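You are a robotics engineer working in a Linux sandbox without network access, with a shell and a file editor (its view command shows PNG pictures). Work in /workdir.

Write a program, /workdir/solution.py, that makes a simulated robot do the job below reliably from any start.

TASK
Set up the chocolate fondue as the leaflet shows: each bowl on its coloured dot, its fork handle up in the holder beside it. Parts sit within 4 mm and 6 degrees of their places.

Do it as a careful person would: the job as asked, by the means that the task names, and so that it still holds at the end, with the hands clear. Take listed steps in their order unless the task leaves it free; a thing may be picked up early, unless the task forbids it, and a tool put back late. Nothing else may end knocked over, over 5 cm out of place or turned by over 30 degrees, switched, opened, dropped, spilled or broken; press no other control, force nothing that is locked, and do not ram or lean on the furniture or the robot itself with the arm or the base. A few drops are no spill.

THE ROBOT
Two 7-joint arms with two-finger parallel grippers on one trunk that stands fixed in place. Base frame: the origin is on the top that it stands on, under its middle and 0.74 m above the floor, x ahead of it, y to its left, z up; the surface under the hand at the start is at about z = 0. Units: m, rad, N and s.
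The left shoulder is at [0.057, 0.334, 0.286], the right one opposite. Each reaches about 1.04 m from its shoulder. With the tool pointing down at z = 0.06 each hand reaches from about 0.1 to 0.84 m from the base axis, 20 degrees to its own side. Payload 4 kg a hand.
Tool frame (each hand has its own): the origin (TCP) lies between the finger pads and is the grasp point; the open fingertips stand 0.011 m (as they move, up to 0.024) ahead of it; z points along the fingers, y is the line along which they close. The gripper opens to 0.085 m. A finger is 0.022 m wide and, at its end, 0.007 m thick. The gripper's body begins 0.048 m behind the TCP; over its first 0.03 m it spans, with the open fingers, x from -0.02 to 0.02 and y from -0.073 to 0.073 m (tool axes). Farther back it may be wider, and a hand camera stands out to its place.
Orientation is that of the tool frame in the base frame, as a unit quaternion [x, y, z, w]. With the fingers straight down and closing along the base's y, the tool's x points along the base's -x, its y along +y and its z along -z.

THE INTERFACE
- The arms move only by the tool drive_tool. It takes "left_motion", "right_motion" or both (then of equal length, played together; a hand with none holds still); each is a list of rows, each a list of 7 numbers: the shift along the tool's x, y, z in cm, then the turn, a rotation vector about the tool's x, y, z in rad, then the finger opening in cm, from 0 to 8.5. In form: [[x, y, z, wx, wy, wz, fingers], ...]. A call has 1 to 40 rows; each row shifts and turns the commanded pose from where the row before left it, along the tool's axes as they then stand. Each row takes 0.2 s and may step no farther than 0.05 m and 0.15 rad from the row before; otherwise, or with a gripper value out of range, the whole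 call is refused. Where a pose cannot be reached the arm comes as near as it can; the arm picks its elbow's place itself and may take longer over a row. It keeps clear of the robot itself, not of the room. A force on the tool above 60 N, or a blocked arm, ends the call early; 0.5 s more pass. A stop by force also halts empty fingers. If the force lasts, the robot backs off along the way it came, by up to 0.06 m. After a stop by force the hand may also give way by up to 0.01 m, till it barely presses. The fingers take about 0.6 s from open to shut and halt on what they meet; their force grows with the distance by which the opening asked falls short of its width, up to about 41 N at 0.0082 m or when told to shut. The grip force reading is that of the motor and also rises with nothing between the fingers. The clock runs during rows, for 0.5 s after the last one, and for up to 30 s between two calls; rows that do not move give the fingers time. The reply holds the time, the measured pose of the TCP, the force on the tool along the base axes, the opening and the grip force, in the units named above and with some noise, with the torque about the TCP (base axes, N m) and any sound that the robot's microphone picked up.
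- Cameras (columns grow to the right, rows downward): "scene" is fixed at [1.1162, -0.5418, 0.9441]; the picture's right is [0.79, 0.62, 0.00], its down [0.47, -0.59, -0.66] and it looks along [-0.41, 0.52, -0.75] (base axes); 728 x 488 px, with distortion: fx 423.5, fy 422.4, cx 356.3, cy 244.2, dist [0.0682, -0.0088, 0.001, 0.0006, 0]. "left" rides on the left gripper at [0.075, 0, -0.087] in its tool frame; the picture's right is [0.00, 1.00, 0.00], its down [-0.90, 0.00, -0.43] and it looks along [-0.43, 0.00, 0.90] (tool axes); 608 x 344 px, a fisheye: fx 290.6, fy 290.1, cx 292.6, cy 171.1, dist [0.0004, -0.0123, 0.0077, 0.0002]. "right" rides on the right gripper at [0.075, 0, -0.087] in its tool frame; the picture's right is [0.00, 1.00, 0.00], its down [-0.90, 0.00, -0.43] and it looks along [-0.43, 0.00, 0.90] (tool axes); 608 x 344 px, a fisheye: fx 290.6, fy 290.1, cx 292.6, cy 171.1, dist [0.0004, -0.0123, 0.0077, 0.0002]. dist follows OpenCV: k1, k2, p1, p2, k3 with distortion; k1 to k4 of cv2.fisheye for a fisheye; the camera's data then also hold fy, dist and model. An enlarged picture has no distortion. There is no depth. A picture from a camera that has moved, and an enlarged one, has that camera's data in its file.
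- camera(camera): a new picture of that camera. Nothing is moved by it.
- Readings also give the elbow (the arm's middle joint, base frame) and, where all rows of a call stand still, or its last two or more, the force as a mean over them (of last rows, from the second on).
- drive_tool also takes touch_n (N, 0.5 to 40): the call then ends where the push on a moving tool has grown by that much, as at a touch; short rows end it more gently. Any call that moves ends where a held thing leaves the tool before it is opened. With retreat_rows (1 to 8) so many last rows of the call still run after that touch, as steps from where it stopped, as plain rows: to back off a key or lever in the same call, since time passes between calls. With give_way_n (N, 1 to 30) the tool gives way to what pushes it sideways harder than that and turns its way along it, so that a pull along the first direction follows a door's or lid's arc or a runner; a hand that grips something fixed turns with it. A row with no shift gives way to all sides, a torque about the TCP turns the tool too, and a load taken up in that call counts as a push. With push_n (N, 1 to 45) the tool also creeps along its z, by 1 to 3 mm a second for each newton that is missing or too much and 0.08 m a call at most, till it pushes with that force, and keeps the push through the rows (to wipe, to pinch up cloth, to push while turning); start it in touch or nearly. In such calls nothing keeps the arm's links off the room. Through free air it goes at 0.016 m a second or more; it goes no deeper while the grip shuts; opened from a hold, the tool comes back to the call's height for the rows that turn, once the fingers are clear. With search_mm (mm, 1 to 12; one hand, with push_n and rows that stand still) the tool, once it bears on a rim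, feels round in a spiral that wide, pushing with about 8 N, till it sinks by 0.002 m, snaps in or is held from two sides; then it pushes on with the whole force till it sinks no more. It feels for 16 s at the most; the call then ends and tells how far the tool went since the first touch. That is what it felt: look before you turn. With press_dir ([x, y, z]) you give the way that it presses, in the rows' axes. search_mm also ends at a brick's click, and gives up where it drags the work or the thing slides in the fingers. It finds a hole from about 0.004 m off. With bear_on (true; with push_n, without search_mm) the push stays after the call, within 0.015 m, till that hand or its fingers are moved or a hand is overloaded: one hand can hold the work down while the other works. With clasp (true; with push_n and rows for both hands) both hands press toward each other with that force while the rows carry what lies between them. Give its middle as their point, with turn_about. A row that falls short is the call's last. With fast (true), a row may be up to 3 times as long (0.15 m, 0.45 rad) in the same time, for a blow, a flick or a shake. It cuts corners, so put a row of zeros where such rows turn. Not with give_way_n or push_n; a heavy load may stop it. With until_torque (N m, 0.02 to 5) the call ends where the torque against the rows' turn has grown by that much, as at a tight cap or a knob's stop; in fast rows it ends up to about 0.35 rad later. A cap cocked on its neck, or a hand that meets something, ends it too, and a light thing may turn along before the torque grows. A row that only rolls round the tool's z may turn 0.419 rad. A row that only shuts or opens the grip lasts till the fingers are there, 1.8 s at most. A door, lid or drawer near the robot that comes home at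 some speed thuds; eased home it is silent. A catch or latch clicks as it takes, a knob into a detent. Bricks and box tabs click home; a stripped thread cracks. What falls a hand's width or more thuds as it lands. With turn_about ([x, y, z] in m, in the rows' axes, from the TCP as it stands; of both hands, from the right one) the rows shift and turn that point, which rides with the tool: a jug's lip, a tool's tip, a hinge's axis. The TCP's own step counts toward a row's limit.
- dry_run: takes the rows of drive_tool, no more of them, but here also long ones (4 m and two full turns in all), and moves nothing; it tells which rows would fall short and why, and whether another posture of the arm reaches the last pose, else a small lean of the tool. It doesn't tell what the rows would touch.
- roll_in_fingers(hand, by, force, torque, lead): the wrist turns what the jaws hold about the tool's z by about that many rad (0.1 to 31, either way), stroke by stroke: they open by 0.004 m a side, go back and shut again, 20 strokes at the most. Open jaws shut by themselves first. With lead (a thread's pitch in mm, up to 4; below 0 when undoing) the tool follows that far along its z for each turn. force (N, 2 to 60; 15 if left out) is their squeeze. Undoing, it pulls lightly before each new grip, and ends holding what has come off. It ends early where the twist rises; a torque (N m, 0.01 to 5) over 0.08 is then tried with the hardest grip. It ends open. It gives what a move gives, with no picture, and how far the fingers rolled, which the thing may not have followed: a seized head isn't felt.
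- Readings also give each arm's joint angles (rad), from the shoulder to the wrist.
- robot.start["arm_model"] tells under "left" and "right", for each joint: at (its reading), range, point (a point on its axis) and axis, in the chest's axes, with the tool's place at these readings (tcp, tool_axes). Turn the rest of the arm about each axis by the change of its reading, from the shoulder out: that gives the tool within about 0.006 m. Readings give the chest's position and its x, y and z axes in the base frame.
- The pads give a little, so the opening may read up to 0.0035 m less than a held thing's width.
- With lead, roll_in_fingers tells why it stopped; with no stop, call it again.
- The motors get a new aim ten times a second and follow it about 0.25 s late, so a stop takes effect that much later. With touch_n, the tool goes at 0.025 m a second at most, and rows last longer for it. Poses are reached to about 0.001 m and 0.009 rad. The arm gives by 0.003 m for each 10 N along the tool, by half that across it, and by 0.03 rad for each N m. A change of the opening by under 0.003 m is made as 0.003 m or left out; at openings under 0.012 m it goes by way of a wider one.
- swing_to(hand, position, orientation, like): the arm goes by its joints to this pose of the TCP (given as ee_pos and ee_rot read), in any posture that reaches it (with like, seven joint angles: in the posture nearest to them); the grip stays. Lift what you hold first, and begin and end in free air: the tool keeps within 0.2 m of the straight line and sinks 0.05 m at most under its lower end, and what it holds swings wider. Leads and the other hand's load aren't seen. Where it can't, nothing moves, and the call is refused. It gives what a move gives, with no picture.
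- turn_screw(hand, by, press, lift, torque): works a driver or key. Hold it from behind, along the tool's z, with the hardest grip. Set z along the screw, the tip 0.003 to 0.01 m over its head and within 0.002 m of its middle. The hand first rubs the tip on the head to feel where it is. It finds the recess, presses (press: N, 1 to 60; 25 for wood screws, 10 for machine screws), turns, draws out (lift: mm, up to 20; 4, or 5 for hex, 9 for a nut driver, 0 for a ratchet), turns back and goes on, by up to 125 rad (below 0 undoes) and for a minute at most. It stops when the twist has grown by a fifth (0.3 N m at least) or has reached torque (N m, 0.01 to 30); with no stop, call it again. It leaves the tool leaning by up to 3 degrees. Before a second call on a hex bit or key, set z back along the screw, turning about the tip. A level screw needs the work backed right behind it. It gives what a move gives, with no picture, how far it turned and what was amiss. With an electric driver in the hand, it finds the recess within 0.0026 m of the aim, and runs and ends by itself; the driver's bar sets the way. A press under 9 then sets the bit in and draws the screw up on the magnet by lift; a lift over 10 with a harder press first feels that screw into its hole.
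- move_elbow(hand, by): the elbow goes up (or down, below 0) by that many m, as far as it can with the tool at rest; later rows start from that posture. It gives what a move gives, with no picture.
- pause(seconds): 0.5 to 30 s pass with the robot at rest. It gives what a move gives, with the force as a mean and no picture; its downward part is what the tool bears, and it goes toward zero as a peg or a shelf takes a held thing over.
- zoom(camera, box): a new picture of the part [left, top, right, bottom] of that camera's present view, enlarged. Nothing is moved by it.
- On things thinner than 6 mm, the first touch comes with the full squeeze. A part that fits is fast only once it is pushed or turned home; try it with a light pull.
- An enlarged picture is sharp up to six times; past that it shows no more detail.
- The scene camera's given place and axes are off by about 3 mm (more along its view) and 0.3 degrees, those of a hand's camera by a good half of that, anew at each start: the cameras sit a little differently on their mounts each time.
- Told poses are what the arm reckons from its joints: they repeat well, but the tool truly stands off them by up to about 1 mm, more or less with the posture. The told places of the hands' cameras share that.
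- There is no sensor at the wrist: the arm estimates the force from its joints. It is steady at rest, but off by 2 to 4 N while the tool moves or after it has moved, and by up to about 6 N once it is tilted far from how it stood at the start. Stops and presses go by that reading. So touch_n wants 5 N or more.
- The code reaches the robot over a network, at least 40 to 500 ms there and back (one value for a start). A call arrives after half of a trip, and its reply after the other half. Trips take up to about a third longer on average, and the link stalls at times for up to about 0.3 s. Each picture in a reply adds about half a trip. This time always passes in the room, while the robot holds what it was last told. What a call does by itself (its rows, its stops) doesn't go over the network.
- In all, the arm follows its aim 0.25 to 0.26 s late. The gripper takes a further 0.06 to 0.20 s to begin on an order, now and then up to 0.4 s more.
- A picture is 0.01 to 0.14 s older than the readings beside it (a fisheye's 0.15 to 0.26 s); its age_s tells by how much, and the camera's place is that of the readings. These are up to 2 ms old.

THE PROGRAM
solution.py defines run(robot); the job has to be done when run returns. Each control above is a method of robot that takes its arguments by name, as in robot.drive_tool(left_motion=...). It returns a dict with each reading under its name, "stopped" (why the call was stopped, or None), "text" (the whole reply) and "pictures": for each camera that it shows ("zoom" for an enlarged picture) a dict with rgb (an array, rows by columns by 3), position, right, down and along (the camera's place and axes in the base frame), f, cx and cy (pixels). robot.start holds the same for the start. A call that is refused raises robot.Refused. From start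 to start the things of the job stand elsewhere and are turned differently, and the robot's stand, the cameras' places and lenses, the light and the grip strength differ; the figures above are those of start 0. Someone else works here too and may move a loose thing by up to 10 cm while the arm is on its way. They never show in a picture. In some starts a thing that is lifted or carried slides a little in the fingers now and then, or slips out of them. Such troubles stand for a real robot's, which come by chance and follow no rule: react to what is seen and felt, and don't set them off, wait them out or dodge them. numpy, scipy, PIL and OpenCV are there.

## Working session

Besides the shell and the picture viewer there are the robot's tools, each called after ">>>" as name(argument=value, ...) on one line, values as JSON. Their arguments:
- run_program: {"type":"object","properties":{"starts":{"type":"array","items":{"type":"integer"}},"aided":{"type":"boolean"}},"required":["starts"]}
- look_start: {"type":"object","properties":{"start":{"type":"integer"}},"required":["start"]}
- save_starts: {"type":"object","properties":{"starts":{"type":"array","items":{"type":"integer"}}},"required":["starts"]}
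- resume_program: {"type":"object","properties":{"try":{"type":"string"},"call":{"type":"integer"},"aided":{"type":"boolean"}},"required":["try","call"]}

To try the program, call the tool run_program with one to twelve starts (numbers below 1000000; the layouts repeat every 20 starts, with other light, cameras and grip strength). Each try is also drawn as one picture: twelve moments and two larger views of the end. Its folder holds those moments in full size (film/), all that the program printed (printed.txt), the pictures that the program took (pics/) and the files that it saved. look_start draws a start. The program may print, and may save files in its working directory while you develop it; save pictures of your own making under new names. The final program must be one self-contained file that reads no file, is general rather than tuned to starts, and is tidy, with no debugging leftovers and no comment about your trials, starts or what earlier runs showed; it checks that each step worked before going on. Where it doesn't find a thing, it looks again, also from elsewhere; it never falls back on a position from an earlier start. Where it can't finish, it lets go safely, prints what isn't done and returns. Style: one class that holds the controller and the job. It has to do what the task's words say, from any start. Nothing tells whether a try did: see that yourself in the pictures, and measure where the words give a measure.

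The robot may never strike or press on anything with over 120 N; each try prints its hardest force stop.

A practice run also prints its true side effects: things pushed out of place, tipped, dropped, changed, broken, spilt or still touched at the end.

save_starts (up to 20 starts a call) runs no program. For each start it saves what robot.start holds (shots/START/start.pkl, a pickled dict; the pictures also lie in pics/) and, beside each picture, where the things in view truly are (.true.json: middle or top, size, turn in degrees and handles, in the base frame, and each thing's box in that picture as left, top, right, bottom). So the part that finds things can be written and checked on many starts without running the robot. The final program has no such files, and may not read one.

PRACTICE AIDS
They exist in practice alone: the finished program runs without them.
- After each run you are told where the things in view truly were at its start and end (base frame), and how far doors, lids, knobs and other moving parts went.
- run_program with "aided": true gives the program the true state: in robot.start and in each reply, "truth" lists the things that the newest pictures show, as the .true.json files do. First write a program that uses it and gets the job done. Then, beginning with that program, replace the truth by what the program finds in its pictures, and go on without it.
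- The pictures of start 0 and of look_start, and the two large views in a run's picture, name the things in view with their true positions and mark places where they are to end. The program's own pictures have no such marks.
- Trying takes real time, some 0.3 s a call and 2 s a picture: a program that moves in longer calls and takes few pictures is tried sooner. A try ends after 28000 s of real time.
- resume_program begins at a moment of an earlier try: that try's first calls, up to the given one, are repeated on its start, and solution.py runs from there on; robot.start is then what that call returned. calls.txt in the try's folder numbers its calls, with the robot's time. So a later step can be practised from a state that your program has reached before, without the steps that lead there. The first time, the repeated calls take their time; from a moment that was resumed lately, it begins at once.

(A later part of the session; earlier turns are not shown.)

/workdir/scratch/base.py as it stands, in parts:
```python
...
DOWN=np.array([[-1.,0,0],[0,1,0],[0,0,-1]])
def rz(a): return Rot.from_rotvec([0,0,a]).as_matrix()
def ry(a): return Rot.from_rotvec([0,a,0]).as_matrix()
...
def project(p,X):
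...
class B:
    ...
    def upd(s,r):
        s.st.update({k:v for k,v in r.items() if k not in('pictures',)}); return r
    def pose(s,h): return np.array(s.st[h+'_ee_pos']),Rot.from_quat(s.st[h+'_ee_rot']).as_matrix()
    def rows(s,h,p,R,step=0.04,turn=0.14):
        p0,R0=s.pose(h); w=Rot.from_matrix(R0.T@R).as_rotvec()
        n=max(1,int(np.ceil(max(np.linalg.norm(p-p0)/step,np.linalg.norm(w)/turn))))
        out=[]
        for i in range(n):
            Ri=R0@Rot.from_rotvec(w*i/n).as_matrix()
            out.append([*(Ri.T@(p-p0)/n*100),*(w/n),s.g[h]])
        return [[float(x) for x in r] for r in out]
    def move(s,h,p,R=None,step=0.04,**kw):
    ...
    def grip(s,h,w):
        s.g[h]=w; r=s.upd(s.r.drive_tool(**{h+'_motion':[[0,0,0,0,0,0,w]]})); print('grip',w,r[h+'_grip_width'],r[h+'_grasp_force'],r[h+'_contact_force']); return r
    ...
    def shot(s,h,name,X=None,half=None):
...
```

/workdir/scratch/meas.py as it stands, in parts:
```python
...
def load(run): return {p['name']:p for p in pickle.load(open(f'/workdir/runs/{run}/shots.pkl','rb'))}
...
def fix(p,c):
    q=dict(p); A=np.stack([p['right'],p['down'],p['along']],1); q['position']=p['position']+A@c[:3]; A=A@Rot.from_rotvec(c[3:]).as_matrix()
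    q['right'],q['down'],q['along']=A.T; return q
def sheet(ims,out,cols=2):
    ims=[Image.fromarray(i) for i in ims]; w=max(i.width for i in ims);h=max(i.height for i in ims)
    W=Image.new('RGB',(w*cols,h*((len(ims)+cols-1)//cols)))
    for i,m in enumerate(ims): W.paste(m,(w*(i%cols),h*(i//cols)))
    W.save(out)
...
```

>>> run_program(starts=[0], aided=true)

```text
start 0: the program ran to its end; ended at 171 s after 106 calls; force stops 0; side effects: none; picture: runs/004_start0/film.png
truly, at the start (base frame, m): fondue board middle [0.55, -0.007, 0.032], turned 94.0 degrees; black leg middle [0.75, -0.308, 0.049], turned 92.0 degrees; black leg middle [0.749, -0.261, 0.049], turned 92.0 degrees; black leg middle [0.747, -0.214, 0.049], turned 92.0 degrees; pink tealight middle [0.614, -0.4, 0.013], turned 92.0 degrees; pot ring middle [0.635, -0.272, 0.01], turned 92.0 degrees; fondue pot middle [0.721, -0.397, 0.036], turned 92.0 degrees; red dip bowl middle [0.742, 0.414, 0.023], turned 81.0 degrees; red fondue fork middle [0.65, 0.285, 0.023], turned 82.0 degrees; green dip bowl middle [0.689, 0.358, 0.023], turned 81.0 degrees; green fondue fork middle [0.641, 0.225, 0.023], turned 82.0 degrees; yellow dip bowl middle [0.65, 0.429, 0.023], turned 81.0 degrees; yellow fondue fork middle [0.655, 0.314, 0.023], turned 82.0 degrees; blue dip bowl middle [0.597, 0.372, 0.023], turned 81.0 degrees; blue fondue fork middle [0.645, 0.255, 0.023], turned 82.0 degrees; fondue set leaflet middle [0.297, -0.069, 0.133], turned 93.0 degrees
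truly, at the end (base frame, m): fondue board middle [0.55, -0.007, 0.032], turned 94.0 degrees; black leg middle [0.495, -0.011, 0.062], turned 93.0 degrees; black leg middle [0.581, -0.053, 0.062], turned 92.0 degrees; black leg middle [0.574, 0.043, 0.062], turned 92.0 degrees; pink tealight middle [0.551, -0.007, 0.026], turned 93.0 degrees; pot ring middle [0.544, -0.008, 0.11], turned 102.0 degrees; fondue pot middle [0.551, -0.008, 0.117], turned 91.0 degrees; red dip bowl middle [0.742, 0.414, 0.023], turned 81.0 degrees; red fondue fork middle [0.65, 0.285, 0.023], turned 82.0 degrees; green dip bowl middle [0.689, 0.358, 0.023], turned 81.0 degrees; green fondue fork middle [0.641, 0.225, 0.023], turned 82.0 degrees; yellow dip bowl middle [0.65, 0.429, 0.023], turned 81.0 degrees; yellow fondue fork middle [0.655, 0.314, 0.023], turned 82.0 degrees; blue dip bowl middle [0.597, 0.372, 0.023], turned 81.0 degrees; blue fondue fork middle [0.645, 0.255, 0.023], turned 82.0 degrees; fork tray middle [0.66, 0.334, 0.012], turned 81.0 degrees
 [ 0.1 -0.4  0.1] [0.0063 0.0006 0.0024] F [-0.4, 0.9, 0.7] w 0.0205 [0.14, 0.77, -0.815, 1.225, 0.539, 1.36, 1.784]
   TRUE black leg [0.495, -0.011, 0.062] 93.0 0 [0.018, 0.105]
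   TRUE black leg [0.581, -0.053, 0.062] 92.0 0 [0.018, 0.105]
   TRUE black leg [0.574, 0.043, 0.062] 92.0 0 [0.018, 0.105]
   TRUE pot ring [0.543, -0.008, 0.11] 102.0 0 [0.105, 0.114]
right t 145.9 err [-0.7 -0.3  0.6] [0.004 0.002 0.   ] F [0.4, 1.2, 1.1] w 0.0256 [-0.358, 1.119, -0.941, 0.543, 0.815, 1.672, 3.067]
right t 147.4 err [ 0.5 -0.4  0.4] [-0.004  0.     0.   ] F [-0.5, 1.0, 0.8] w 0.0256 [-0.414, 1.194, -0.902, 0.756, 0.829, 1.443, 2.981]
right t 149.6 err [0.3 0.  0.9] [-0.004 -0.002  0.   ] F [0.6, 0.2, 0.4] w 0.0256 [-0.422, 1.23, -0.883, 0.798, 0.84, 1.374, 2.964]
right t 150.5 err [ 0.3  0.  -0.4] [-0.004  0.     0.   ] F [-1.4, 0.9, 0.7] w 0.0256 [-0.422, 1.232, -0.883, 0.799, 0.841, 1.372, 2.962]
grip 0 0.0094 41.1 [-1.5, 1.8, 1.0]
right t 153.2 err [-1.3 -0.8 -0.1] [-0.002  0.004 -0.002] F [-0.7, 1.0, -2.8] w 0.0094 [-0.356, 1.115, -0.925, 0.548, 0.806, 1.669, 3.065]
   TRUE fondue pot [0.72, -0.399, 0.172] 91.0 1 [0.141, 0.203]
[-1.0, 2.0, -1.4]
right t 158.6 err [ 0.3 -0.4  1.6] [ 0.006 -0.008 -0.004] F [0.6, 2.1, -0.3] w 0.0094 [0.075, 0.878, -0.988, 1.201, 0.712, 1.398, 2.154]
right t 159.6 err [-0.6  0.7 -0.4] [0.    0.    0.008] F [-0.3, 0.8, -0.5] w 0.0094 [0.079, 0.909, -0.97, 1.236, 0.731, 1.349, 2.147]
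right t 160.4 err [0.7 0.4 0.2] [-0.004  0.002  0.   ] F [0.1, 1.7, -0.6] w 0.0094 [0.082, 0.911, -0.967, 1.229, 0.73, 1.356, 2.142]
STOP stopped in row 13 (right hand): the force on the tool changed by as much as was asked; the commanded pose now lies on the row's line, as far along as the tool got
right t 164.8 err [ 0.8  0.5 20.1] [ 0.01  -0.002  0.   ] F [0.1, 1.9, -1.1] w 0.0094 [0.072, 0.939, -0.951, 1.281, 0.749, 1.278, 2.124]
grip 2.0 0.0205 0.1 [-0.4, 1.2, 1.1]
right t 167.9 err [-0.3 -0.5 -1.4] [ 0.    -0.006  0.   ] F [-0.6, 1.0, 0.3] w 0.0205 [0.098, 0.833, -0.984, 1.101, 0.668, 1.508, 2.204]
   TRUE black leg [0.495, -0.011, 0.062] 93.0 0 [0.018, 0.105]
   TRUE black leg [0.581, -0.053, 0.062] 92.0 0 [0.018, 0.105]
   TRUE black leg [0.574, 0.043, 0.062] 92.0 0 [0.018, 0.105]
   TRUE pot ring [0.544, -0.008, 0.11] 102.0 0 [0.105, 0.114]
   TRUE fondue pot [0.551, -0.008, 0.117] 91.0 0 [0.086, 0.147]
right t 170.4 err [-1.4  0.5  1.1] [ 0.002 -0.004  0.002] F [-0.8, 0.9, 2.5] w 0.0205 [-0.757, 0.588, -1.218, 1.464, 0.552, 1.466, 2.684]
```

```bash
cd /workdir; grep -v '^left_\|^chest' runs/004_start0/printed.txt | cut -c1-190 | sed -n '1,48p;76,100p'; python3 - <<'E'
import sys; sys.path.insert(0,'/workdir/scratch')
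from meas import *
S=load('004_start0')
r=lambda n:cv2.resize(S[n]['rgb'],None,fx=.75,fy=.75,interpolation=cv2.INTER_AREA)
sheet([r(n) for n in ['g0','g1','g2','tea_above','leg_pre0','leg_above1','ring_above','pot_above','end']],'scratch/a.png',3)
E
```

```text
left t 3.1 err [0.  0.6 0.3] [-0.002  0.     0.   ] F [-0.4, -1.4, 0.1] w 0.0853 [0.096, 0.501, 0.22, 1.487, -0.115, 1.166, -2.997]
swing 14.0 [0.5501, -0.0998, 0.3002] [-0.262, 0.641, -0.257, 1.604, -1.042, 1.258, -0.983] oint angles: [-0.262, 0.641, -0.257, 1.604, -1.042, 1.258, -0.983]
right_elbow: [0.3, -0.4, 0.624]
grip 1.2 0.0122 0.1 [-0.9, -0.6, 0.0]
left t 20.3 err [0.2 0.5 0.3] [-0.0014  0.0014 -0.    ] F [-0.9, -1.5, 0.0] w 0.0122 [-0.138, 0.51, -0.145, 1.473, 0.075, 1.166, -1.592]
grip 8.5 0.0853 0.1 [-0.8, -1.6, 0.3]
swing 35.1 [0.6, -0.3499, 0.2506] [-0.506, 0.796, -1.021, 1.196, 0.658, 1.48, 2.728] 
right t 36.7 err [ 0.   0.1 -0.9] [0.    0.002 0.002] F [1.1, 0.3, 1.0] w 0.0526 [-0.559, 1.009, -0.892, 1.368, 0.806, 1.145, 2.71]
right t 38.4 err [-0.4  0.3  0.6] [0.    0.    0.002] F [0.2, 1.6, 3.0] w 0.0518 [-0.546, 1.066, -0.848, 1.4, 0.852, 1.061, 2.677]
grip 3.2 0.0374 19.5 [1.6, 1.1, 3.0]
right t 42.1 err [ 0.4 -1.1 -1.5] [ 0.    -0.004  0.   ] F [0.6, 1.9, -1.0] w 0.0374 [-0.574, 0.962, -0.935, 1.335, 0.78, 1.22, 2.731]
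right t 46.0 err [-0.8  0.2  2.2] [ 0.    -0.002  0.002] F [-0.2, 0.4, -0.4] w 0.0374 [0.201, 0.984, -0.869, 1.204, 0.733, 1.262, 2.096]
right t 47.8 err [-1.3  0.7 -1. ] [-0.002 -0.002  0.002] F [-0.6, 0.3, 1.3] w 0.0374 [0.209, 1.058, -0.822, 1.262, 0.78, 1.143, 2.058]
right t 48.7 err [ 0.3  0.6 -0.3] [0.006 0.004 0.002] F [0.1, 1.7, 1.3] w 0.0374 [0.202, 1.059, -0.827, 1.255, 0.773, 1.147, 2.068]
STOP stopped in row 10 (right hand): the force on the tool changed by as much as was asked; the commanded pose now lies on the row's line, as far along as the tool got
right t 52.0 err [ 0.4 -0.5  7.8] [-0.006  0.006  0.002] F [0.9, 1.5, 1.5] w 0.0374 [0.215, 1.08, -0.81, 1.253, 0.785, 1.134, 2.061]
time_s: 52.0
right_ee_pos: [0.5504, -0.0063, 0.0478]
right_ee_rot: [-0.001, 1.0, -0.003, -0.003]
right_contact_force: [0.9, 1.5, 1.5]
right_torque: [-0.37, 0.28, -0.01]
right_grip_width: 0.0374
right_grasp_force: 19.7
right_joint angles: [0.215, 1.08, -0.81, 1.253, 0.785, 1.134, 2.061]
right_elbow: [0.422, -0.2591, 0.4882]
right joints allow a turn about the tool's z of: [6.109, -1.222]
stopped in row 10 (right hand): the force on the tool changed by as much as was asked; the commanded pose now lies on the row's line, as far along as the tool got
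grip 4.8 0.0482 0.1 [0.9, 1.6, 1.0]
right t 55.4 err [-0.2 -0.7 -0.5] [ 0.002 -0.006 -0.008] F [0.7, 1.4, 0.4] w 0.0482 [0.213, 0.895, -0.883, 1.093, 0.66, 1.414, 2.152]
   TRUE pink tealight [0.551, -0.007, 0.026] 93.0 0 [0.018, 0.034]
right t 59.2 err [ 0.7 -0.2  1. ] [ 0.002 -0.006  0.002] F [-1.2, 0.6, 0.6] w 0.0302 [-0.12, 1.19, -0.824, 0.489, 0.749, 1.597, 2.911]
right t 61.3 err [-0.1  1.3 -1.3] [-0.004  0.004  0.002] F [0.9, 1.0, -0.7] w 0.0302 [-0.126, 1.208, -0.815, 0.529, 0.75, 1.557, 2.894]
right t 62.9 err [-0.2  0.1 -0.2] [0.008 0.004 0.002] F [-1.4, 1.0, 1.0] w 0.0302 [-0.161, 1.258, -0.846, 0.611, 0.791, 1.461, 2.859]
right t 63.7 err [ 0.2 -0.9  0.2] [-0.004 -0.004 -0.008] F [-0.1, 0.4, 0.2] w 0.0302 [-0.162, 1.251, -0.84, 0.628, 0.796, 1.449, 2.84]
grip 0 0.0119 40.3 [-0.1, 0.5, 0.4]
right t 67.1 err [0.2 0.  0.7] [0.004 0.002 0.002] F [0.0, 1.3, -0.6] w 0.0119 [-0.14, 1.218, -0.843, 0.546, 0.775, 1.541, 2.885]
right t 68.5 err [-0.7  0.5 -1.2] [-0.002  0.004  0.002] F [-1.6, 0.7, 1.1] w 0.0119 [-0.037, 1.19, -0.813, 0.23, 0.763, 1.792, 3.009]
right t 71.4 err [-0.6 -0.  -0.6] [-0.006  0.     0.004] F [0.1, 0.5, 0.2] w 0.0119 [0.19, 0.796, -0.909, 1.278, 0.618, 1.356, 2.068]
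right t 72.8 err [ 0.5 -0.1 -0.6] [ 0.    -0.002  0.002] F [-0.7, 0.2, 0.3] w 0.0119 [0.187, 0.901, -0.864, 1.415, 0.714, 1.15, 1.988]
right t 73.7 err [ 0.5 -0.2  0.5] [ 0.    -0.002 -0.006] F [0.3, 1.3, 0.1] w 0.0119 [0.188, 0.899, -0.864, 1.414, 0.71, 1.152, 1.981]
STOP stopped in row 11 (right hand): the force on the tool changed by as much as was asked; the commanded pose now lies on the row's line, as far along as the tool got
right t 77.2 err [ 0.3 -0.1  8.4] [0.004 0.004 0.002] F [1.1, 1.6, 2.5] w 0.0119 [0.19, 0.934, -0.846, 1.436, 0.731, 1.105, 1.977]
grip 3.0 0.0295 0.0 [1.1, 2.1, 2.1]
right t 79.5 err [-0.9  0.7  0.4] [ 0.    -0.004  0.002] F [0.1, 0.9, -0.3] w 0.0295 [0.183, 0.803, -0.913, 1.304, 0.63, 1.325, 2.054]
right t 82.3 err [-0.7 -0.6 -0.8] [ 0.004  0.004 -0.006] F [1.4, 1.3, 0.5] w 0.0295 [-0.04, 1.201, -0.803, 0.457, 0.731, 1.613, 2.854]
right t 83.8 err [ 0.7 -1.1  0.4] [-0.002  0.     0.002] F [0.6, 1.4, 1.0] w 0.0295 [-0.052, 1.211, -0.796, 0.504, 0.735, 1.562, 2.843]
right t 85.2 err [0.1 0.2 0.1] [-0.002  0.     0.002] F [-1.0, 1.6, 1.1] w 0.0295 [-0.082, 1.257, -0.82, 0.6, 0.777, 1.459, 2.796]
right t 86.1 err [-0.3  0.7 -0.1] [0.    0.    0.002] F [1.0, 1.0, 2.2] w 0.0295 [-0.082, 1.257, -0.82, 0.604, 0.777, 1.457, 2.794]
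right t 124.7 err [-0.8 -1.5  0.2] [ 0.0024  0.0015 -0.0038] F [-1.2, 1.6, 0.7] w 0.0245 [-0.365, 0.805, -0.819, 1.236, 0.569, 1.333, 2.231]
right t 127.0 err [-0.1  0.2  0.4] [ 0.0005  0.0019 -0.0018] F [-0.4, 1.2, 0.6] w 0.0245 [-0.344, 0.974, -0.737, 1.401, 0.702, 1.04, 2.122]
right t 128.4 err [ 0.6 -0.5 -0.4] [-0.0063 -0.0005  0.0045] F [0.7, 1.8, 2.2] w 0.0248 [-0.332, 1.016, -0.707, 1.419, 0.735, 0.979, 2.103]
right t 129.3 err [0.  0.7 0.7] [ 0.0034 -0.0029 -0.0018] F [1.4, 1.1, 1.6] w 0.0248 [-0.339, 1.014, -0.712, 1.422, 0.728, 0.974, 2.101]
grip 0 0.0072 40.9 [-0.4, 0.9, 1.4]
right t 132.7 err [ 0.2  0.8 -1.6] [-0.0029  0.0048 -0.0018] F [-0.8, 1.3, 0.2] w 0.0072 [-0.356, 0.84, -0.803, 1.281, 0.599, 1.267, 2.201]
   TRUE pot ring [0.628, -0.272, 0.148] 100.0 1 [0.142, 0.153]
right t 135.9 err [ 0.3 -0.4 -0.5] [-0.0033 -0.0054 -0.0034] F [-1.1, 0.8, -0.6] w 0.0072 [0.143, 0.819, -0.792, 1.314, 0.588, 1.241, 1.731]
right t 136.8 err [-0.   0.2  1. ] [ 0.0102 -0.0003  0.0048] F [0.0, 1.3, -0.2] w 0.0072 [0.138, 0.853, -0.78, 1.358, 0.607, 1.169, 1.724]
right t 137.9 err [-0.2  0.1 -0.6] [-0.0048 -0.003   0.0029] F [-0.9, 0.6, -1.2] w 0.0072 [0.15, 0.853, -0.771, 1.356, 0.613, 1.175, 1.714]
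STOP stopped in row 6 (right hand): the force on the tool changed by as much as was asked; the commanded pose now lies on the row's line, as far along as the tool got
right t 140.3 err [ 0.1  0.6 20.2] [-0.0033 -0.0054 -0.0054] F [0.0, 1.9, 1.2] w 0.0072 [0.152, 0.862, -0.764, 1.367, 0.618, 1.154, 1.702]
grip 2.0 0.0205 0.0 [1.7, 1.7, 2.0]
right t 142.7 err [ 0.1 -0.4  0.1] [0.0063 0.0006 0.0024] F [-0.4, 0.9, 0.7] w 0.0205 [0.14, 0.77, -0.815, 1.225, 0.539, 1.36, 1.784]
   TRUE black leg [0.495, -0.011, 0.062] 93.0 0 [0.018, 0.105]
   TRUE black leg [0.581, -0.053, 0.062] 92.0 0 [0.018, 0.105]
   TRUE black leg [0.574, 0.043, 0.062] 92.0 0 [0.018, 0.105]
   TRUE pot ring [0.543, -0.008, 0.11] 102.0 0 [0.105, 0.114]
right t 145.9 err [-0.7 -0.3  0.6] [0.004 0.002 0.   ] F [0.4, 1.2, 1.1] w 0.0256 [-0.358, 1.119, -0.941, 0.543, 0.815, 1.672, 3.067]
right t 147.4 err [ 0.5 -0.4  0.4] [-0.004  0.     0.   ] F [-0.5, 1.0, 0.8] w 0.0256 [-0.414, 1.194, -0.902, 0.756, 0.829, 1.443, 2.981]
right t 149.6 err [0.3 0.  0.9] [-0.004 -0.002  0.   ] F [0.6, 0.2, 0.4] w 0.0256 [-0.422, 1.23, -0.883, 0.798, 0.84, 1.374, 2.964]
right t 150.5 err [ 0.3  0.  -0.4] [-0.004  0.     0.   ] F [-1.4, 0.9, 0.7] w 0.0256 [-0.422, 1.232, -0.883, 0.799, 0.841, 1.372, 2.962]
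grip 0 0.0094 41.1 [-1.5, 1.8, 1.0]
right t 153.2 err [-1.3 -0.8 -0.1] [-0.002  0.004 -0.002] F [-0.7, 1.0, -2.8] w 0.0094 [-0.356, 1.115, -0.925, 0.548, 0.806, 1.669, 3.065]
   TRUE fondue pot [0.72, -0.399, 0.172] 91.0 1 [0.141, 0.203]
```

View /workdir/scratch/a.png

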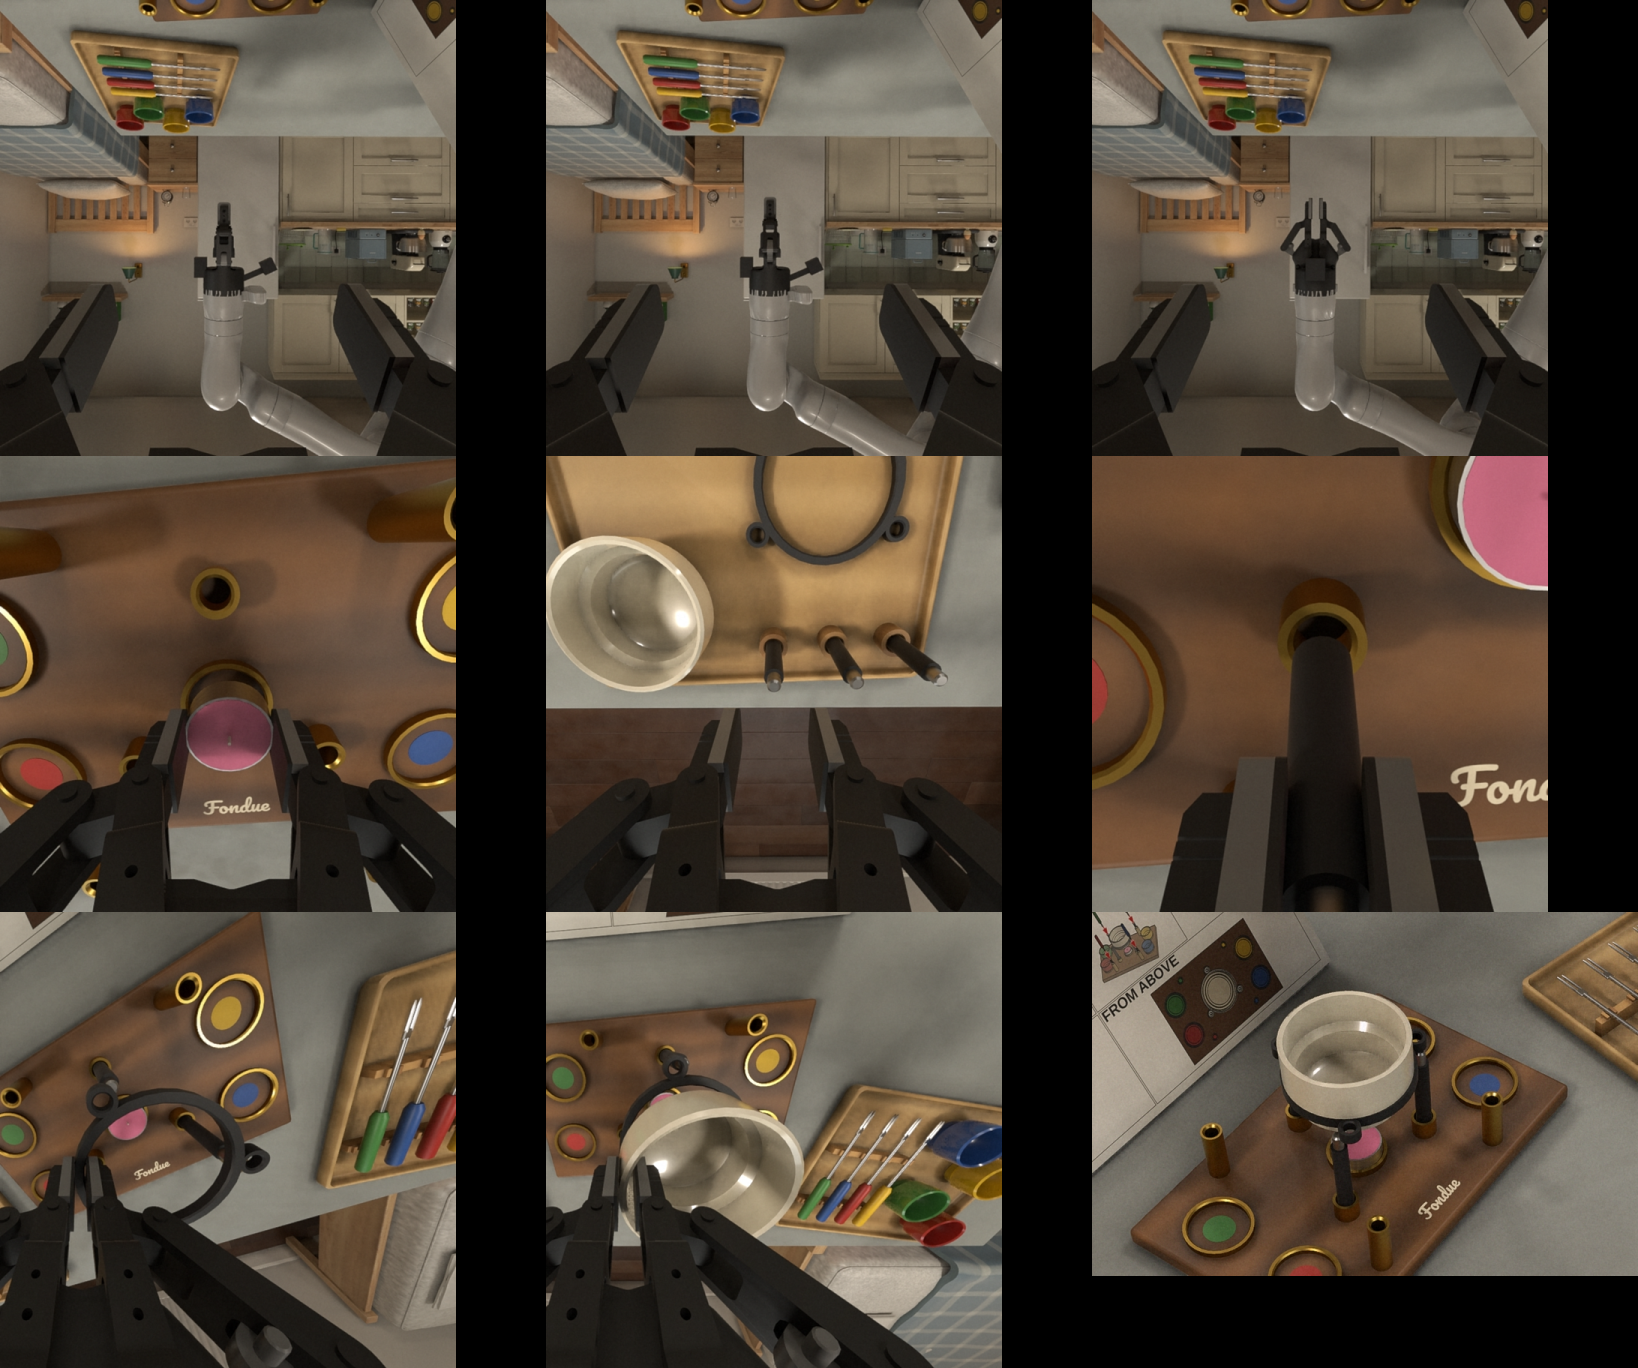

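```bash
cd /workdir; cat >> scratch/meas.py <<'E'
def ortho(p,o,ex,ey,n,s):
    g=(np.arange(n)-(n-1)/2)*s; X=np.array(o)+g[None,:,None]*np.array(ex)+g[:,None,None]*np.array(ey); u=project(p,X).astype('f4')
    return cv2.remap(p['rgb'],u[...,0],u[...,1],cv2.INTER_CUBIC)
def grid(im,s,step=.005):
    im=im.copy(); n=im.shape[0]; m=(n-1)/2
    for k in range(-30,31):
        x=int(round(m+k*step/s))
        if 0<=x<n:
            col=(255,0,0) if k==0 else (0,255,255) if k%5==0 else (0,120,255)
            im[::4,x]=col; im[x,::4]=col
    return im
E
cat scratch/base.py > solution.py; cat >> solution.py <<'E'
import time
def run(robot):
    b=B(robot); h='left'
    def tr(names):
        r=robot.camera(camera='scene')
        for t in r['truth']:
            if any(n in t['name'] for n in names): print('   TRUE',t['name'],t['centre'],t['yaw'],t['tilt'],t['foot_top_z'])
    def swing(h,p,R,like=None):
        kw={} if like is None else dict(like=like)
        t=b.st['time_s']; r=b.upd(robot.swing_to(hand=h,position=list(map(float,p)),orientation=Rot.from_matrix(R).as_quat().tolist(),**kw)); print('swing',round(r['time_s']-t,1),r[h+'_ee_pos'],r[h+'_joint angles'],like)
    def zb(h,name,box):
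        r=robot.zoom(camera=h,box=box); p=dict(r['pictures']['zoom']); p.update(name=name,cam=h,tool=b.pose(h),left=b.pose('left'),right_=b.pose('right'),w=b.st[h+'_grip_width'],truth=r.get('truth')); b.shots.append(p); Image.fromarray(p['rgb']).save(name+'.png'); pickle.dump(b.shots,open('shots.pkl','wb'))
    b.move('left',[0.55,0.35,0.22],DOWN)
    def raw(rows,**kw):
        r=b.upd(robot.drive_tool(left_motion=rows,**kw)); print('raw',rows[0][:3],len(rows),r['time_s'],r['left_ee_pos'],r['left_ee_rot'],r['left_contact_force'])
    z=[0,0,0,0,0,0,8.5]
    for i in range(3): raw([z])
    for i in range(2): r=b.upd(robot.pause(seconds=1)); print('pause',r['left_ee_pos'],r['left_ee_rot'])
    for i in range(5): raw([[.02,0,0,0,0,0,8.5]])
    for i in range(3): raw([[0,0,2,0,0,0,8.5],z]); raw([[0,0,-2,0,0,0,8.5],z])
    for i in range(3): raw([[0,0,.2,0,0,0,8.5]]*10); raw([[0,0,-.2,0,0,0,8.5]]*10+[z]*4)
    R=rz(np.pi/2)@ry(-1.12)@DOWN
    b.move('left',[0.55,0.35,0.16],DOWN)
    swing('right',[0.55,-0.1,0.3],R,[-0.262, 0.641, -0.257, 1.604, -1.042, 1.258, -0.983])
    box=[208,90,378,260]
    zb('right','g0',box); b.move('left',[0.55,0.35,0.16],rz(-np.pi/2)@DOWN);zb('right','g1',box); b.grip('left',1.2); zb('right','g2',box)
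    swing('right',[0.55,-0.3,0.3],R,[-0.562, 0.641, -0.257, 1.604, -1.042, 1.258, -0.983])
    C=np.array([.5500,-.007,0]); Y=rz(np.radians(4.43)); W=lambda x,y,z:C+Y@[x,y,z]
    ya=np.radians(-8); a=np.radians(10); e=np.array([np.cos(ya),np.sin(ya),0])
    for k,(c,H,az) in enumerate([([.641,.225,.023],(-.076,-.07),-90),([.645,.255,.023],(.076,.07),-60)]):
        G=rz(ya)@ry(a)@rz(np.pi)@DOWN
        g=np.array(c)+e*(.0855-.02); p=g-G[:,2]*.015
        b.g[h]=2.6; swing(h,p+[0,0,.15],G,[0,.9,0,.8,0,1.6,0.]); b.move(h,p+[0,0,.06],G); zb(h,f'pre{k}',[121,0,465,344]); b.move(h,p,G,step=.01); b.grip(h,0); b.move(h,p+[0,0,.2],G); tr(['fork']); zb(h,f'in{k}',[121,0,465,344])
        P=rz(np.radians(az))@ry(-np.pi/2)@rz(np.pi)@ry(0)@(rz(ya).T@G) if False else None
        # rotation taking the prong direction to straight down and the tool to the azimuth
        A=np.stack([-e,np.cross([0,0,-1.],-e),[0,0,-1.]],1); t=np.array([np.cos(np.radians(az)),np.sin(np.radians(az)),0]); Bm=np.stack([[0,0,-1.],np.cross(t,[0,0,-1.]),t],1)
        Q=Bm@A.T; P=Q@G; tip=np.array(c)-e*.0855; rel=Q@(p-tip)
        T=W(*H,0)
        print(robot.dry_run(left_motion=b.rows(h,T+[0,0.1,.16]+rel,P))['text'])
        b.move(h,T+[0,0.1,.16]+rel,P); tr(['fork']); b.move(h,T+[0,0,.16]+rel,P); b.move(h,T+[0,0,.072]+rel,P); tr(['fork']); zb(h,f'ab{k}',[121,0,465,344]); b.shot('right',f'rab{k}',T+[0,0,.12],.1); b.shot('scene',f'sab{k}',T+[0,0,.1],.15)
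        b.move(h,T+[0,0,.012]+rel,P,step=.005,touch_n=6); tr(['fork']); b.grip(h,3); b.move(h,b.pose(h)[0]-P[:,2]*.06,P); b.move(h,b.pose(h)[0]+[0,0,.12],P); tr(['fork']); b.shot('right',f'rend{k}',T+[0,0,.1],.1)
E
```

```text
(no output)
```

>>> run_program(starts=[0], aided=true)

```text
start 0: the program crashed; ended at 59 s after 32 calls; force stops 0; side effects: none; picture: runs/005_start0/film.png
truly, at the start (base frame, m): fondue board middle [0.55, -0.007, 0.032], turned 94.0 degrees; black leg middle [0.75, -0.308, 0.049], turned 92.0 degrees; black leg middle [0.749, -0.261, 0.049], turned 92.0 degrees; black leg middle [0.747, -0.214, 0.049], turned 92.0 degrees; pink tealight middle [0.614, -0.4, 0.013], turned 92.0 degrees; pot ring middle [0.635, -0.272, 0.01], turned 92.0 degrees; fondue pot middle [0.721, -0.397, 0.036], turned 92.0 degrees; red dip bowl middle [0.742, 0.414, 0.023], turned 81.0 degrees; red fondue fork middle [0.65, 0.285, 0.023], turned 82.0 degrees; green dip bowl middle [0.689, 0.358, 0.023], turned 81.0 degrees; green fondue fork middle [0.641, 0.225, 0.023], turned 82.0 degrees; yellow dip bowl middle [0.65, 0.429, 0.023], turned 81.0 degrees; yellow fondue fork middle [0.655, 0.314, 0.023], turned 82.0 degrees; blue dip bowl middle [0.597, 0.372, 0.023], turned 81.0 degrees; blue fondue fork middle [0.645, 0.255, 0.023], turned 82.0 degrees; fondue set leaflet middle [0.297, -0.069, 0.133], turned 93.0 degrees
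truly, at the end (base frame, m): fondue board middle [0.55, -0.007, 0.032], turned 94.0 degrees; black leg middle [0.75, -0.308, 0.049], turned 92.0 degrees; black leg middle [0.749, -0.261, 0.049], turned 92.0 degrees; black leg middle [0.747, -0.214, 0.049], turned 92.0 degrees; pink tealight middle [0.614, -0.4, 0.013], turned 92.0 degrees; pot ring middle [0.635, -0.272, 0.01], turned 92.0 degrees; fondue pot middle [0.721, -0.397, 0.036], turned 92.0 degrees; red dip bowl middle [0.742, 0.414, 0.023], turned 81.0 degrees; red fondue fork middle [0.65, 0.285, 0.023], turned 82.0 degrees; green dip bowl middle [0.689, 0.358, 0.023], turned 81.0 degrees; green fondue fork middle [0.641, 0.225, 0.023], turned 82.0 degrees; yellow dip bowl middle [0.65, 0.429, 0.023], turned 81.0 degrees; yellow fondue fork middle [0.655, 0.314, 0.023], turned 82.0 degrees; blue dip bowl middle [0.597, 0.372, 0.023], turned 81.0 degrees; blue fondue fork middle [0.645, 0.255, 0.023], turned 82.0 degrees; fork tray middle [0.66, 0.334, 0.012], turned 81.0 degrees
2 19.7 [0.5486, 0.3494, 0.1996] [0.0, 1.0, -0.001, 0.0] [-0.1, 0.6, 0.7]
raw [0, 0, -2] 2 20.8 [0.5484, 0.3491, 0.2202] [0.0, 1.0, -0.001, 0.001] [-0.5, -0.4, -0.4]
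raw [0, 0, 0.2] 10 23.5 [0.5491, 0.3499, 0.1999] [0.0, 1.0, -0.001, 0.0] [-0.7, -0.9, 1.1]
raw [0, 0, -0.2] 14 26.9 [0.5491, 0.3493, 0.2203] [0.0, 1.0, 0.0, 0.0] [-1.2, -0.6, 0.7]
raw [0, 0, 0.2] 10 29.6 [0.5484, 0.3491, 0.1994] [0.0, 1.0, -0.001, 0.0] [-0.8, 0.3, 1.9]
raw [0, 0, -0.2] 14 33.0 [0.5492, 0.3493, 0.22] [0.0, 1.0, 0.0, 0.0] [0.1, 0.2, -0.2]
raw [0, 0, 0.2] 10 35.7 [0.5488, 0.349, 0.2001] [0.0, 1.0, -0.001, 0.0] [-0.4, 0.1, -0.1]
raw [0, 0, -0.2] 14 39.2 [0.5486, 0.3488, 0.2199] [0.0, 1.0, 0.0, 0.0] [0.0, -0.4, -0.2]
left t 40.2 err [ 0.1  0.5 -0.4] [-0.002  0.     0.   ] F [-0.4, -0.7, 1.2] w 0.0853 [0.176, 0.579, 0.347, 1.587, -0.223, 1.014, -2.904]
swing 10.8 [0.5501, -0.0997, 0.2997] [-0.265, 0.642, -0.262, 1.606, -1.042, 1.257, -0.983] [-0.262, 0.641, -0.257, 1.604, -1.042, 1.258, -0.983]
left t 54.6 err [1.  0.8 0.6] [ 0.0014  0.0014 -0.0057] F [-0.7, -0.7, 0.6] w 0.0853 [-0.08, 0.572, -0.058, 1.571, 0.038, 1.0, -1.553]
grip 1.2 0.0122 0.1 [-0.3, -1.0, 0.8]
swing 2.6 [0.55, -0.3005, 0.3] [-0.693, 0.775, -0.408, 1.375, -0.74, 1.534, -1.012] [-0.562, 0.641, -0.257, 1.604, -1.042, 1.258, -0.983]
Traceback (most recent call last):
  File "solution.py", line 95, in run
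    b.g[h]=2.6; swing(h,p+[0,0,.15],G,[0,.9,0,.8,0,1.6,0.]); b.move(h,p+[0,0,.06],G); zb(h,f'pre{k}',[121,0,465,344]); b.move(h,p,G,step=.01); b.grip(h,0); b.move(h,p+[0,0,.2],G); tr(['fork']); zb(h,f'in{k}',[121,0,465,344])
                ~~~~~^^^^^^^^^^^^^^^^^^^^^^^^^^^^^^^^^^^^^^
  File "solution.py", line 72, in swing
    t=b.st['time_s']; r=b.upd(robot.swing_to(hand=h,position=list(map(float,p)),orientation=Rot.from_matrix(R).as_quat().tolist(),**kw)); print('swing',round(r['time_s']-t,1),r[h+'_ee_pos'],r[h+'_joint angles'],like)
                              ~~~~~~~~~~~~~~^^^^^^^^^^^^^^^^^^^^^^^^^^^^^^^^^^^^^^^^^^^^^^^^^^^^^^^^^^^^^^^^^^^^^^^^^^^^^^^^^^^^^^^^^^^
Refused: it found no way there; nothing moved
```

```bash
cd /workdir; head -18 runs/005_start0/printed.txt | cut -c1-170; python3 - <<'E'
import sys; sys.path.insert(0,'/workdir/scratch')
from meas import *
S=load('005_start0'); c=np.load('scratch/camfix_r0.npy')
ims=[]
for n,ax in [('g0',0),('g1',1),('g2',1)]:
    p=fix(S[n],c); P,R=p['left']; im=ortho(p,P+R[:,2]*-.1,R[:,ax],R[:,2],560,.0005); ims.append(grid((255*(im/255.)**.6).astype('u1'),.0005,.01))
sheet(ims,'scratch/a.png',3)
E
```

```text
left t 3.2 err [ 0.2 -0.1  0.2] [-0.002  0.     0.   ] F [-0.4, -1.3, -0.2] w 0.0853 [0.096, 0.503, 0.218, 1.487, -0.115, 1.166, -3.0]
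raw [0, 0, 0] 1 4.8 [0.5502, 0.3499, 0.2201] [0.0, 1.0, -0.001, 0.0] [-0.3, -1.4, -0.2]
raw [0, 0, 0] 1 5.7 [0.5502, 0.3499, 0.2202] [0.0, 1.0, -0.001, 0.0] [-0.3, -1.4, -0.2]
raw [0, 0, 0] 1 6.5 [0.5502, 0.3499, 0.2202] [0.0, 1.0, -0.001, 0.0] [-0.4, -1.4, -0.2]
pause [0.5501, 0.3499, 0.2202] [0.0, 1.0, -0.001, 0.0]
pause [0.5502, 0.3499, 0.2202] [0.0, 1.0, -0.001, 0.0]
raw [0.02, 0, 0] 1 10.8 [0.5502, 0.3499, 0.2202] [0.0, 1.0, -0.001, 0.0] [-0.3, -1.4, -0.2]
raw [0.02, 0, 0] 1 11.7 [0.5492, 0.3493, 0.2201] [0.0, 1.0, -0.001, 0.0] [-0.1, -1.0, -0.5]
raw [0.02, 0, 0] 1 12.6 [0.5492, 0.3493, 0.22] [0.0, 1.0, -0.001, 0.0] [-0.1, -1.1, -0.5]
raw [0.02, 0, 0] 1 13.5 [0.5492, 0.3493, 0.22] [0.0, 1.0, -0.001, 0.0] [-0.1, -1.1, -0.4]
raw [0.02, 0, 0] 1 14.4 [0.5492, 0.3493, 0.22] [0.0, 1.0, -0.001, 0.0] [-0.1, -1.0, -0.4]
raw [0, 0, 2] 2 15.4 [0.5491, 0.3492, 0.2] [0.0, 1.0, -0.001, 0.0] [-0.4, 0.3, 1.0]
raw [0, 0, -2] 2 16.5 [0.5488, 0.3492, 0.2202] [0.0, 1.0, -0.001, 0.0] [-0.6, -0.9, 0.6]
raw [0, 0, 2] 2 17.6 [0.5487, 0.3493, 0.2001] [0.0, 1.0, -0.001, 0.0] [-0.7, -1.5, -1.3]
raw [0, 0, -2] 2 18.7 [0.5489, 0.3493, 0.2202] [0.0, 1.0, -0.001, 0.0] [0.5, 1.1, 0.2]
raw [0, 0, 2] 2 19.7 [0.5486, 0.3494, 0.1996] [0.0, 1.0, -0.001, 0.0] [-0.1, 0.6, 0.7]
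raw [0, 0, -2] 2 20.8 [0.5484, 0.3491, 0.2202] [0.0, 1.0, -0.001, 0.001] [-0.5, -0.4, -0.4]
raw [0, 0, 0.2] 10 23.5 [0.5491, 0.3499, 0.1999] [0.0, 1.0, -0.001, 0.0] [-0.7, -0.9, 1.1]
```

View /workdir/scratch/a.png

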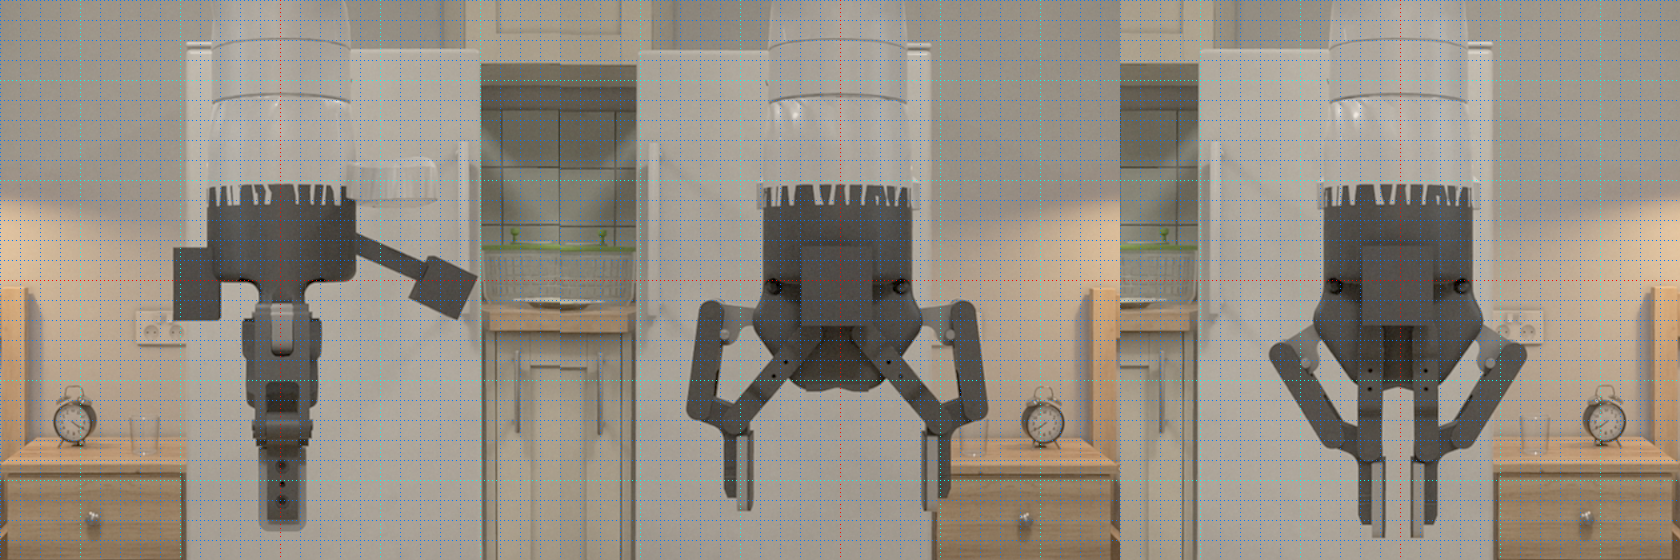

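```bash
cd /workdir
python3 - <<'E'
s=open('/workdir/solution.py').read()
a=s.index("    def raw(rows"); b=s.index("    C=np.array([.5500,-.007,0])")
s=s[:a]+"    R=rz(np.pi/2)@ry(-1.12)@DOWN\n    b.move('right',[0.55,-0.3,0.3],DOWN); swing('right',[0.55,-0.25,0.2],rz(np.pi/2)@ry(-.8)@DOWN,[-0.562, 0.641, -0.257, 1.604, -1.042, 1.258, -0.983])\n"+s[b:]
s=s.replace("a=np.radians(10)","a=np.radians(6)").replace("swing(h,p+[0,0,.15],G","swing(h,p+[-.1,0,.2],G").replace("b.move(h,p+[0,0,.2],G)","b.move(h,p+[0,0,.04],G); b.move(h,p+[-.1,0.05,.25],G)")
open('/workdir/solution.py','w').write(s)
E
```

```text
(no output)
```

>>> run_program(starts=[0], aided=true)

```text
start 0: the program ran to its end; ended at 85 s after 53 calls; force stops 0; side effects: none; picture: runs/006_start0/film.png
truly, at the start (base frame, m): fondue board middle [0.55, -0.007, 0.032], turned 94.0 degrees; black leg middle [0.75, -0.308, 0.049], turned 92.0 degrees; black leg middle [0.749, -0.261, 0.049], turned 92.0 degrees; black leg middle [0.747, -0.214, 0.049], turned 92.0 degrees; pink tealight middle [0.614, -0.4, 0.013], turned 92.0 degrees; pot ring middle [0.635, -0.272, 0.01], turned 92.0 degrees; fondue pot middle [0.721, -0.397, 0.036], turned 92.0 degrees; red dip bowl middle [0.742, 0.414, 0.023], turned 81.0 degrees; red fondue fork middle [0.65, 0.285, 0.023], turned 82.0 degrees; green dip bowl middle [0.689, 0.358, 0.023], turned 81.0 degrees; green fondue fork middle [0.641, 0.225, 0.023], turned 82.0 degrees; yellow dip bowl middle [0.65, 0.429, 0.023], turned 81.0 degrees; yellow fondue fork middle [0.655, 0.314, 0.023], turned 82.0 degrees; blue dip bowl middle [0.597, 0.372, 0.023], turned 81.0 degrees; blue fondue fork middle [0.645, 0.255, 0.023], turned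 82.0 degrees; fondue set leaflet middle [0.297, -0.069, 0.133], turned 93.0 degrees
truly, at the end (base frame, m): fondue board middle [0.55, -0.007, 0.032], turned 94.0 degrees; black leg middle [0.75, -0.308, 0.049], turned 92.0 degrees; black leg middle [0.749, -0.261, 0.049], turned 92.0 degrees; black leg middle [0.747, -0.214, 0.049], turned 92.0 degrees; pink tealight middle [0.614, -0.4, 0.013], turned 92.0 degrees; pot ring middle [0.635, -0.272, 0.01], turned 92.0 degrees; fondue pot middle [0.721, -0.397, 0.036], turned 92.0 degrees; red dip bowl middle [0.74, 0.414, 0.023], turned 81.0 degrees; red fondue fork middle [0.647, 0.285, 0.023], turned 81.0 degrees; green dip bowl middle [0.687, 0.357, 0.023], turned 81.0 degrees; green fondue fork middle [0.479, -0.066, 0.124], turned -1.0 degrees; yellow dip bowl middle [0.648, 0.429, 0.023], turned 81.0 degrees; yellow fondue fork middle [0.652, 0.317, 0.023], turned 82.0 degrees; blue dip bowl middle [0.595, 0.372, 0.023], turned 81.0 degrees; blue fondue fork middle [0.625, 0.062, 0.104], turned 15.0 degrees; pot tray middle [0.673, -0.323, 0.013], turned 92.0 degrees
-0.017, 0.709, -0.188, 0.908, 0.12, 1.641, 0.009]
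   TRUE red fondue fork [0.647, 0.285, 0.023] 81.0 90 [0.015, 0.03]
   TRUE green fondue fork [0.479, -0.066, 0.124] -1.0 13 [0.039, 0.209]
   TRUE yellow fondue fork [0.652, 0.317, 0.023] 82.0 90 [0.016, 0.03]
   TRUE blue fondue fork [0.545, 0.306, 0.264] 81.0 89 [0.254, 0.273]
every row is in reach
left t 72.7 err [-0. -1.  0.] [-0.0046 -0.0024  0.0014] F [2.7, 1.3, 4.0] w 0.0115 [-1.033, 1.379, -1.52, 1.932, -0.244, 0.161, 1.669]
   TRUE red fondue fork [0.647, 0.285, 0.023] 81.0 90 [0.015, 0.03]
   TRUE green fondue fork [0.479, -0.066, 0.124] -1.0 13 [0.039, 0.209]
   TRUE yellow fondue fork [0.652, 0.317, 0.023] 82.0 90 [0.016, 0.03]
   TRUE blue fondue fork [0.625, 0.159, 0.245] 15.0 2 [0.16, 0.331]
left t 74.5 err [ 0.3 -0.3 -0.6] [0.0047 0.0053 0.0002] F [1.9, 1.3, 3.5] w 0.0115 [-0.808, 1.379, -1.541, 1.983, -0.236, -0.115, 1.627]
left t 75.8 err [-0.3  0.5  0.3] [-0.0039 -0.0013  0.0021] F [1.4, 1.2, 4.0] w 0.0115 [-0.805, 1.613, -1.464, 1.997, -0.072, -0.154, 1.71]
   TRUE red fondue fork [0.647, 0.285, 0.023] 81.0 90 [0.015, 0.03]
   TRUE green fondue fork [0.479, -0.066, 0.124] -1.0 13 [0.039, 0.209]
   TRUE yellow fondue fork [0.652, 0.317, 0.023] 82.0 90 [0.016, 0.03]
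   TRUE blue fondue fork [0.624, 0.061, 0.158] 15.0 1 [0.072, 0.243]
STOP stopped in row 13 (left hand): the force on the tool changed by as much as was asked; the commanded pose now lies on the row's line, as far along as the tool got
left t 80.9 err [-0.   0.5  5.5] [-0.0007 -0.0014  0.0013] F [2.2, 0.9, 5.1] w 0.0115 [-0.81, 1.744, -1.412, 1.972, 0.028, -0.14, 1.754]
   TRUE red fondue fork [0.647, 0.285, 0.023] 81.0 90 [0.015, 0.03]
   TRUE green fondue fork [0.479, -0.066, 0.124] -1.0 13 [0.039, 0.209]
   TRUE yellow fondue fork [0.652, 0.317, 0.023] 82.0 90 [0.016, 0.03]
   TRUE blue fondue fork [0.624, 0.061, 0.104] 15.0 1 [0.018, 0.189]
grip 3 0.0302 0.0 [2.0, 1.2, 3.4]
left t 83.5 err [-0.6 -0.8 -0.3] [ 0.0031  0.0031 -0.0061] F [3.2, 0.7, 3.6] w 0.0302 [-0.967, 1.703, -1.384, 2.047, 0.035, -0.052, 1.733]
left t 84.9 err [ 0.4 -0.1  0.2] [ 0.004  -0.0075  0.0035] F [2.4, 0.9, 4.5] w 0.0302 [-0.967, 1.421, -1.532, 2.072, -0.091, -0.051, 1.552]
   TRUE red fondue fork [0.647, 0.285, 0.023] 81.0 90 [0.015, 0.03]
   TRUE green fondue fork [0.479, -0.066, 0.124] -1.0 13 [0.039, 0.209]
   TRUE yellow fondue fork [0.652, 0.317, 0.023] 82.0 90 [0.016, 0.03]
   TRUE blue fondue fork [0.625, 0.062, 0.104] 15.0 2 [0.018, 0.189]
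```

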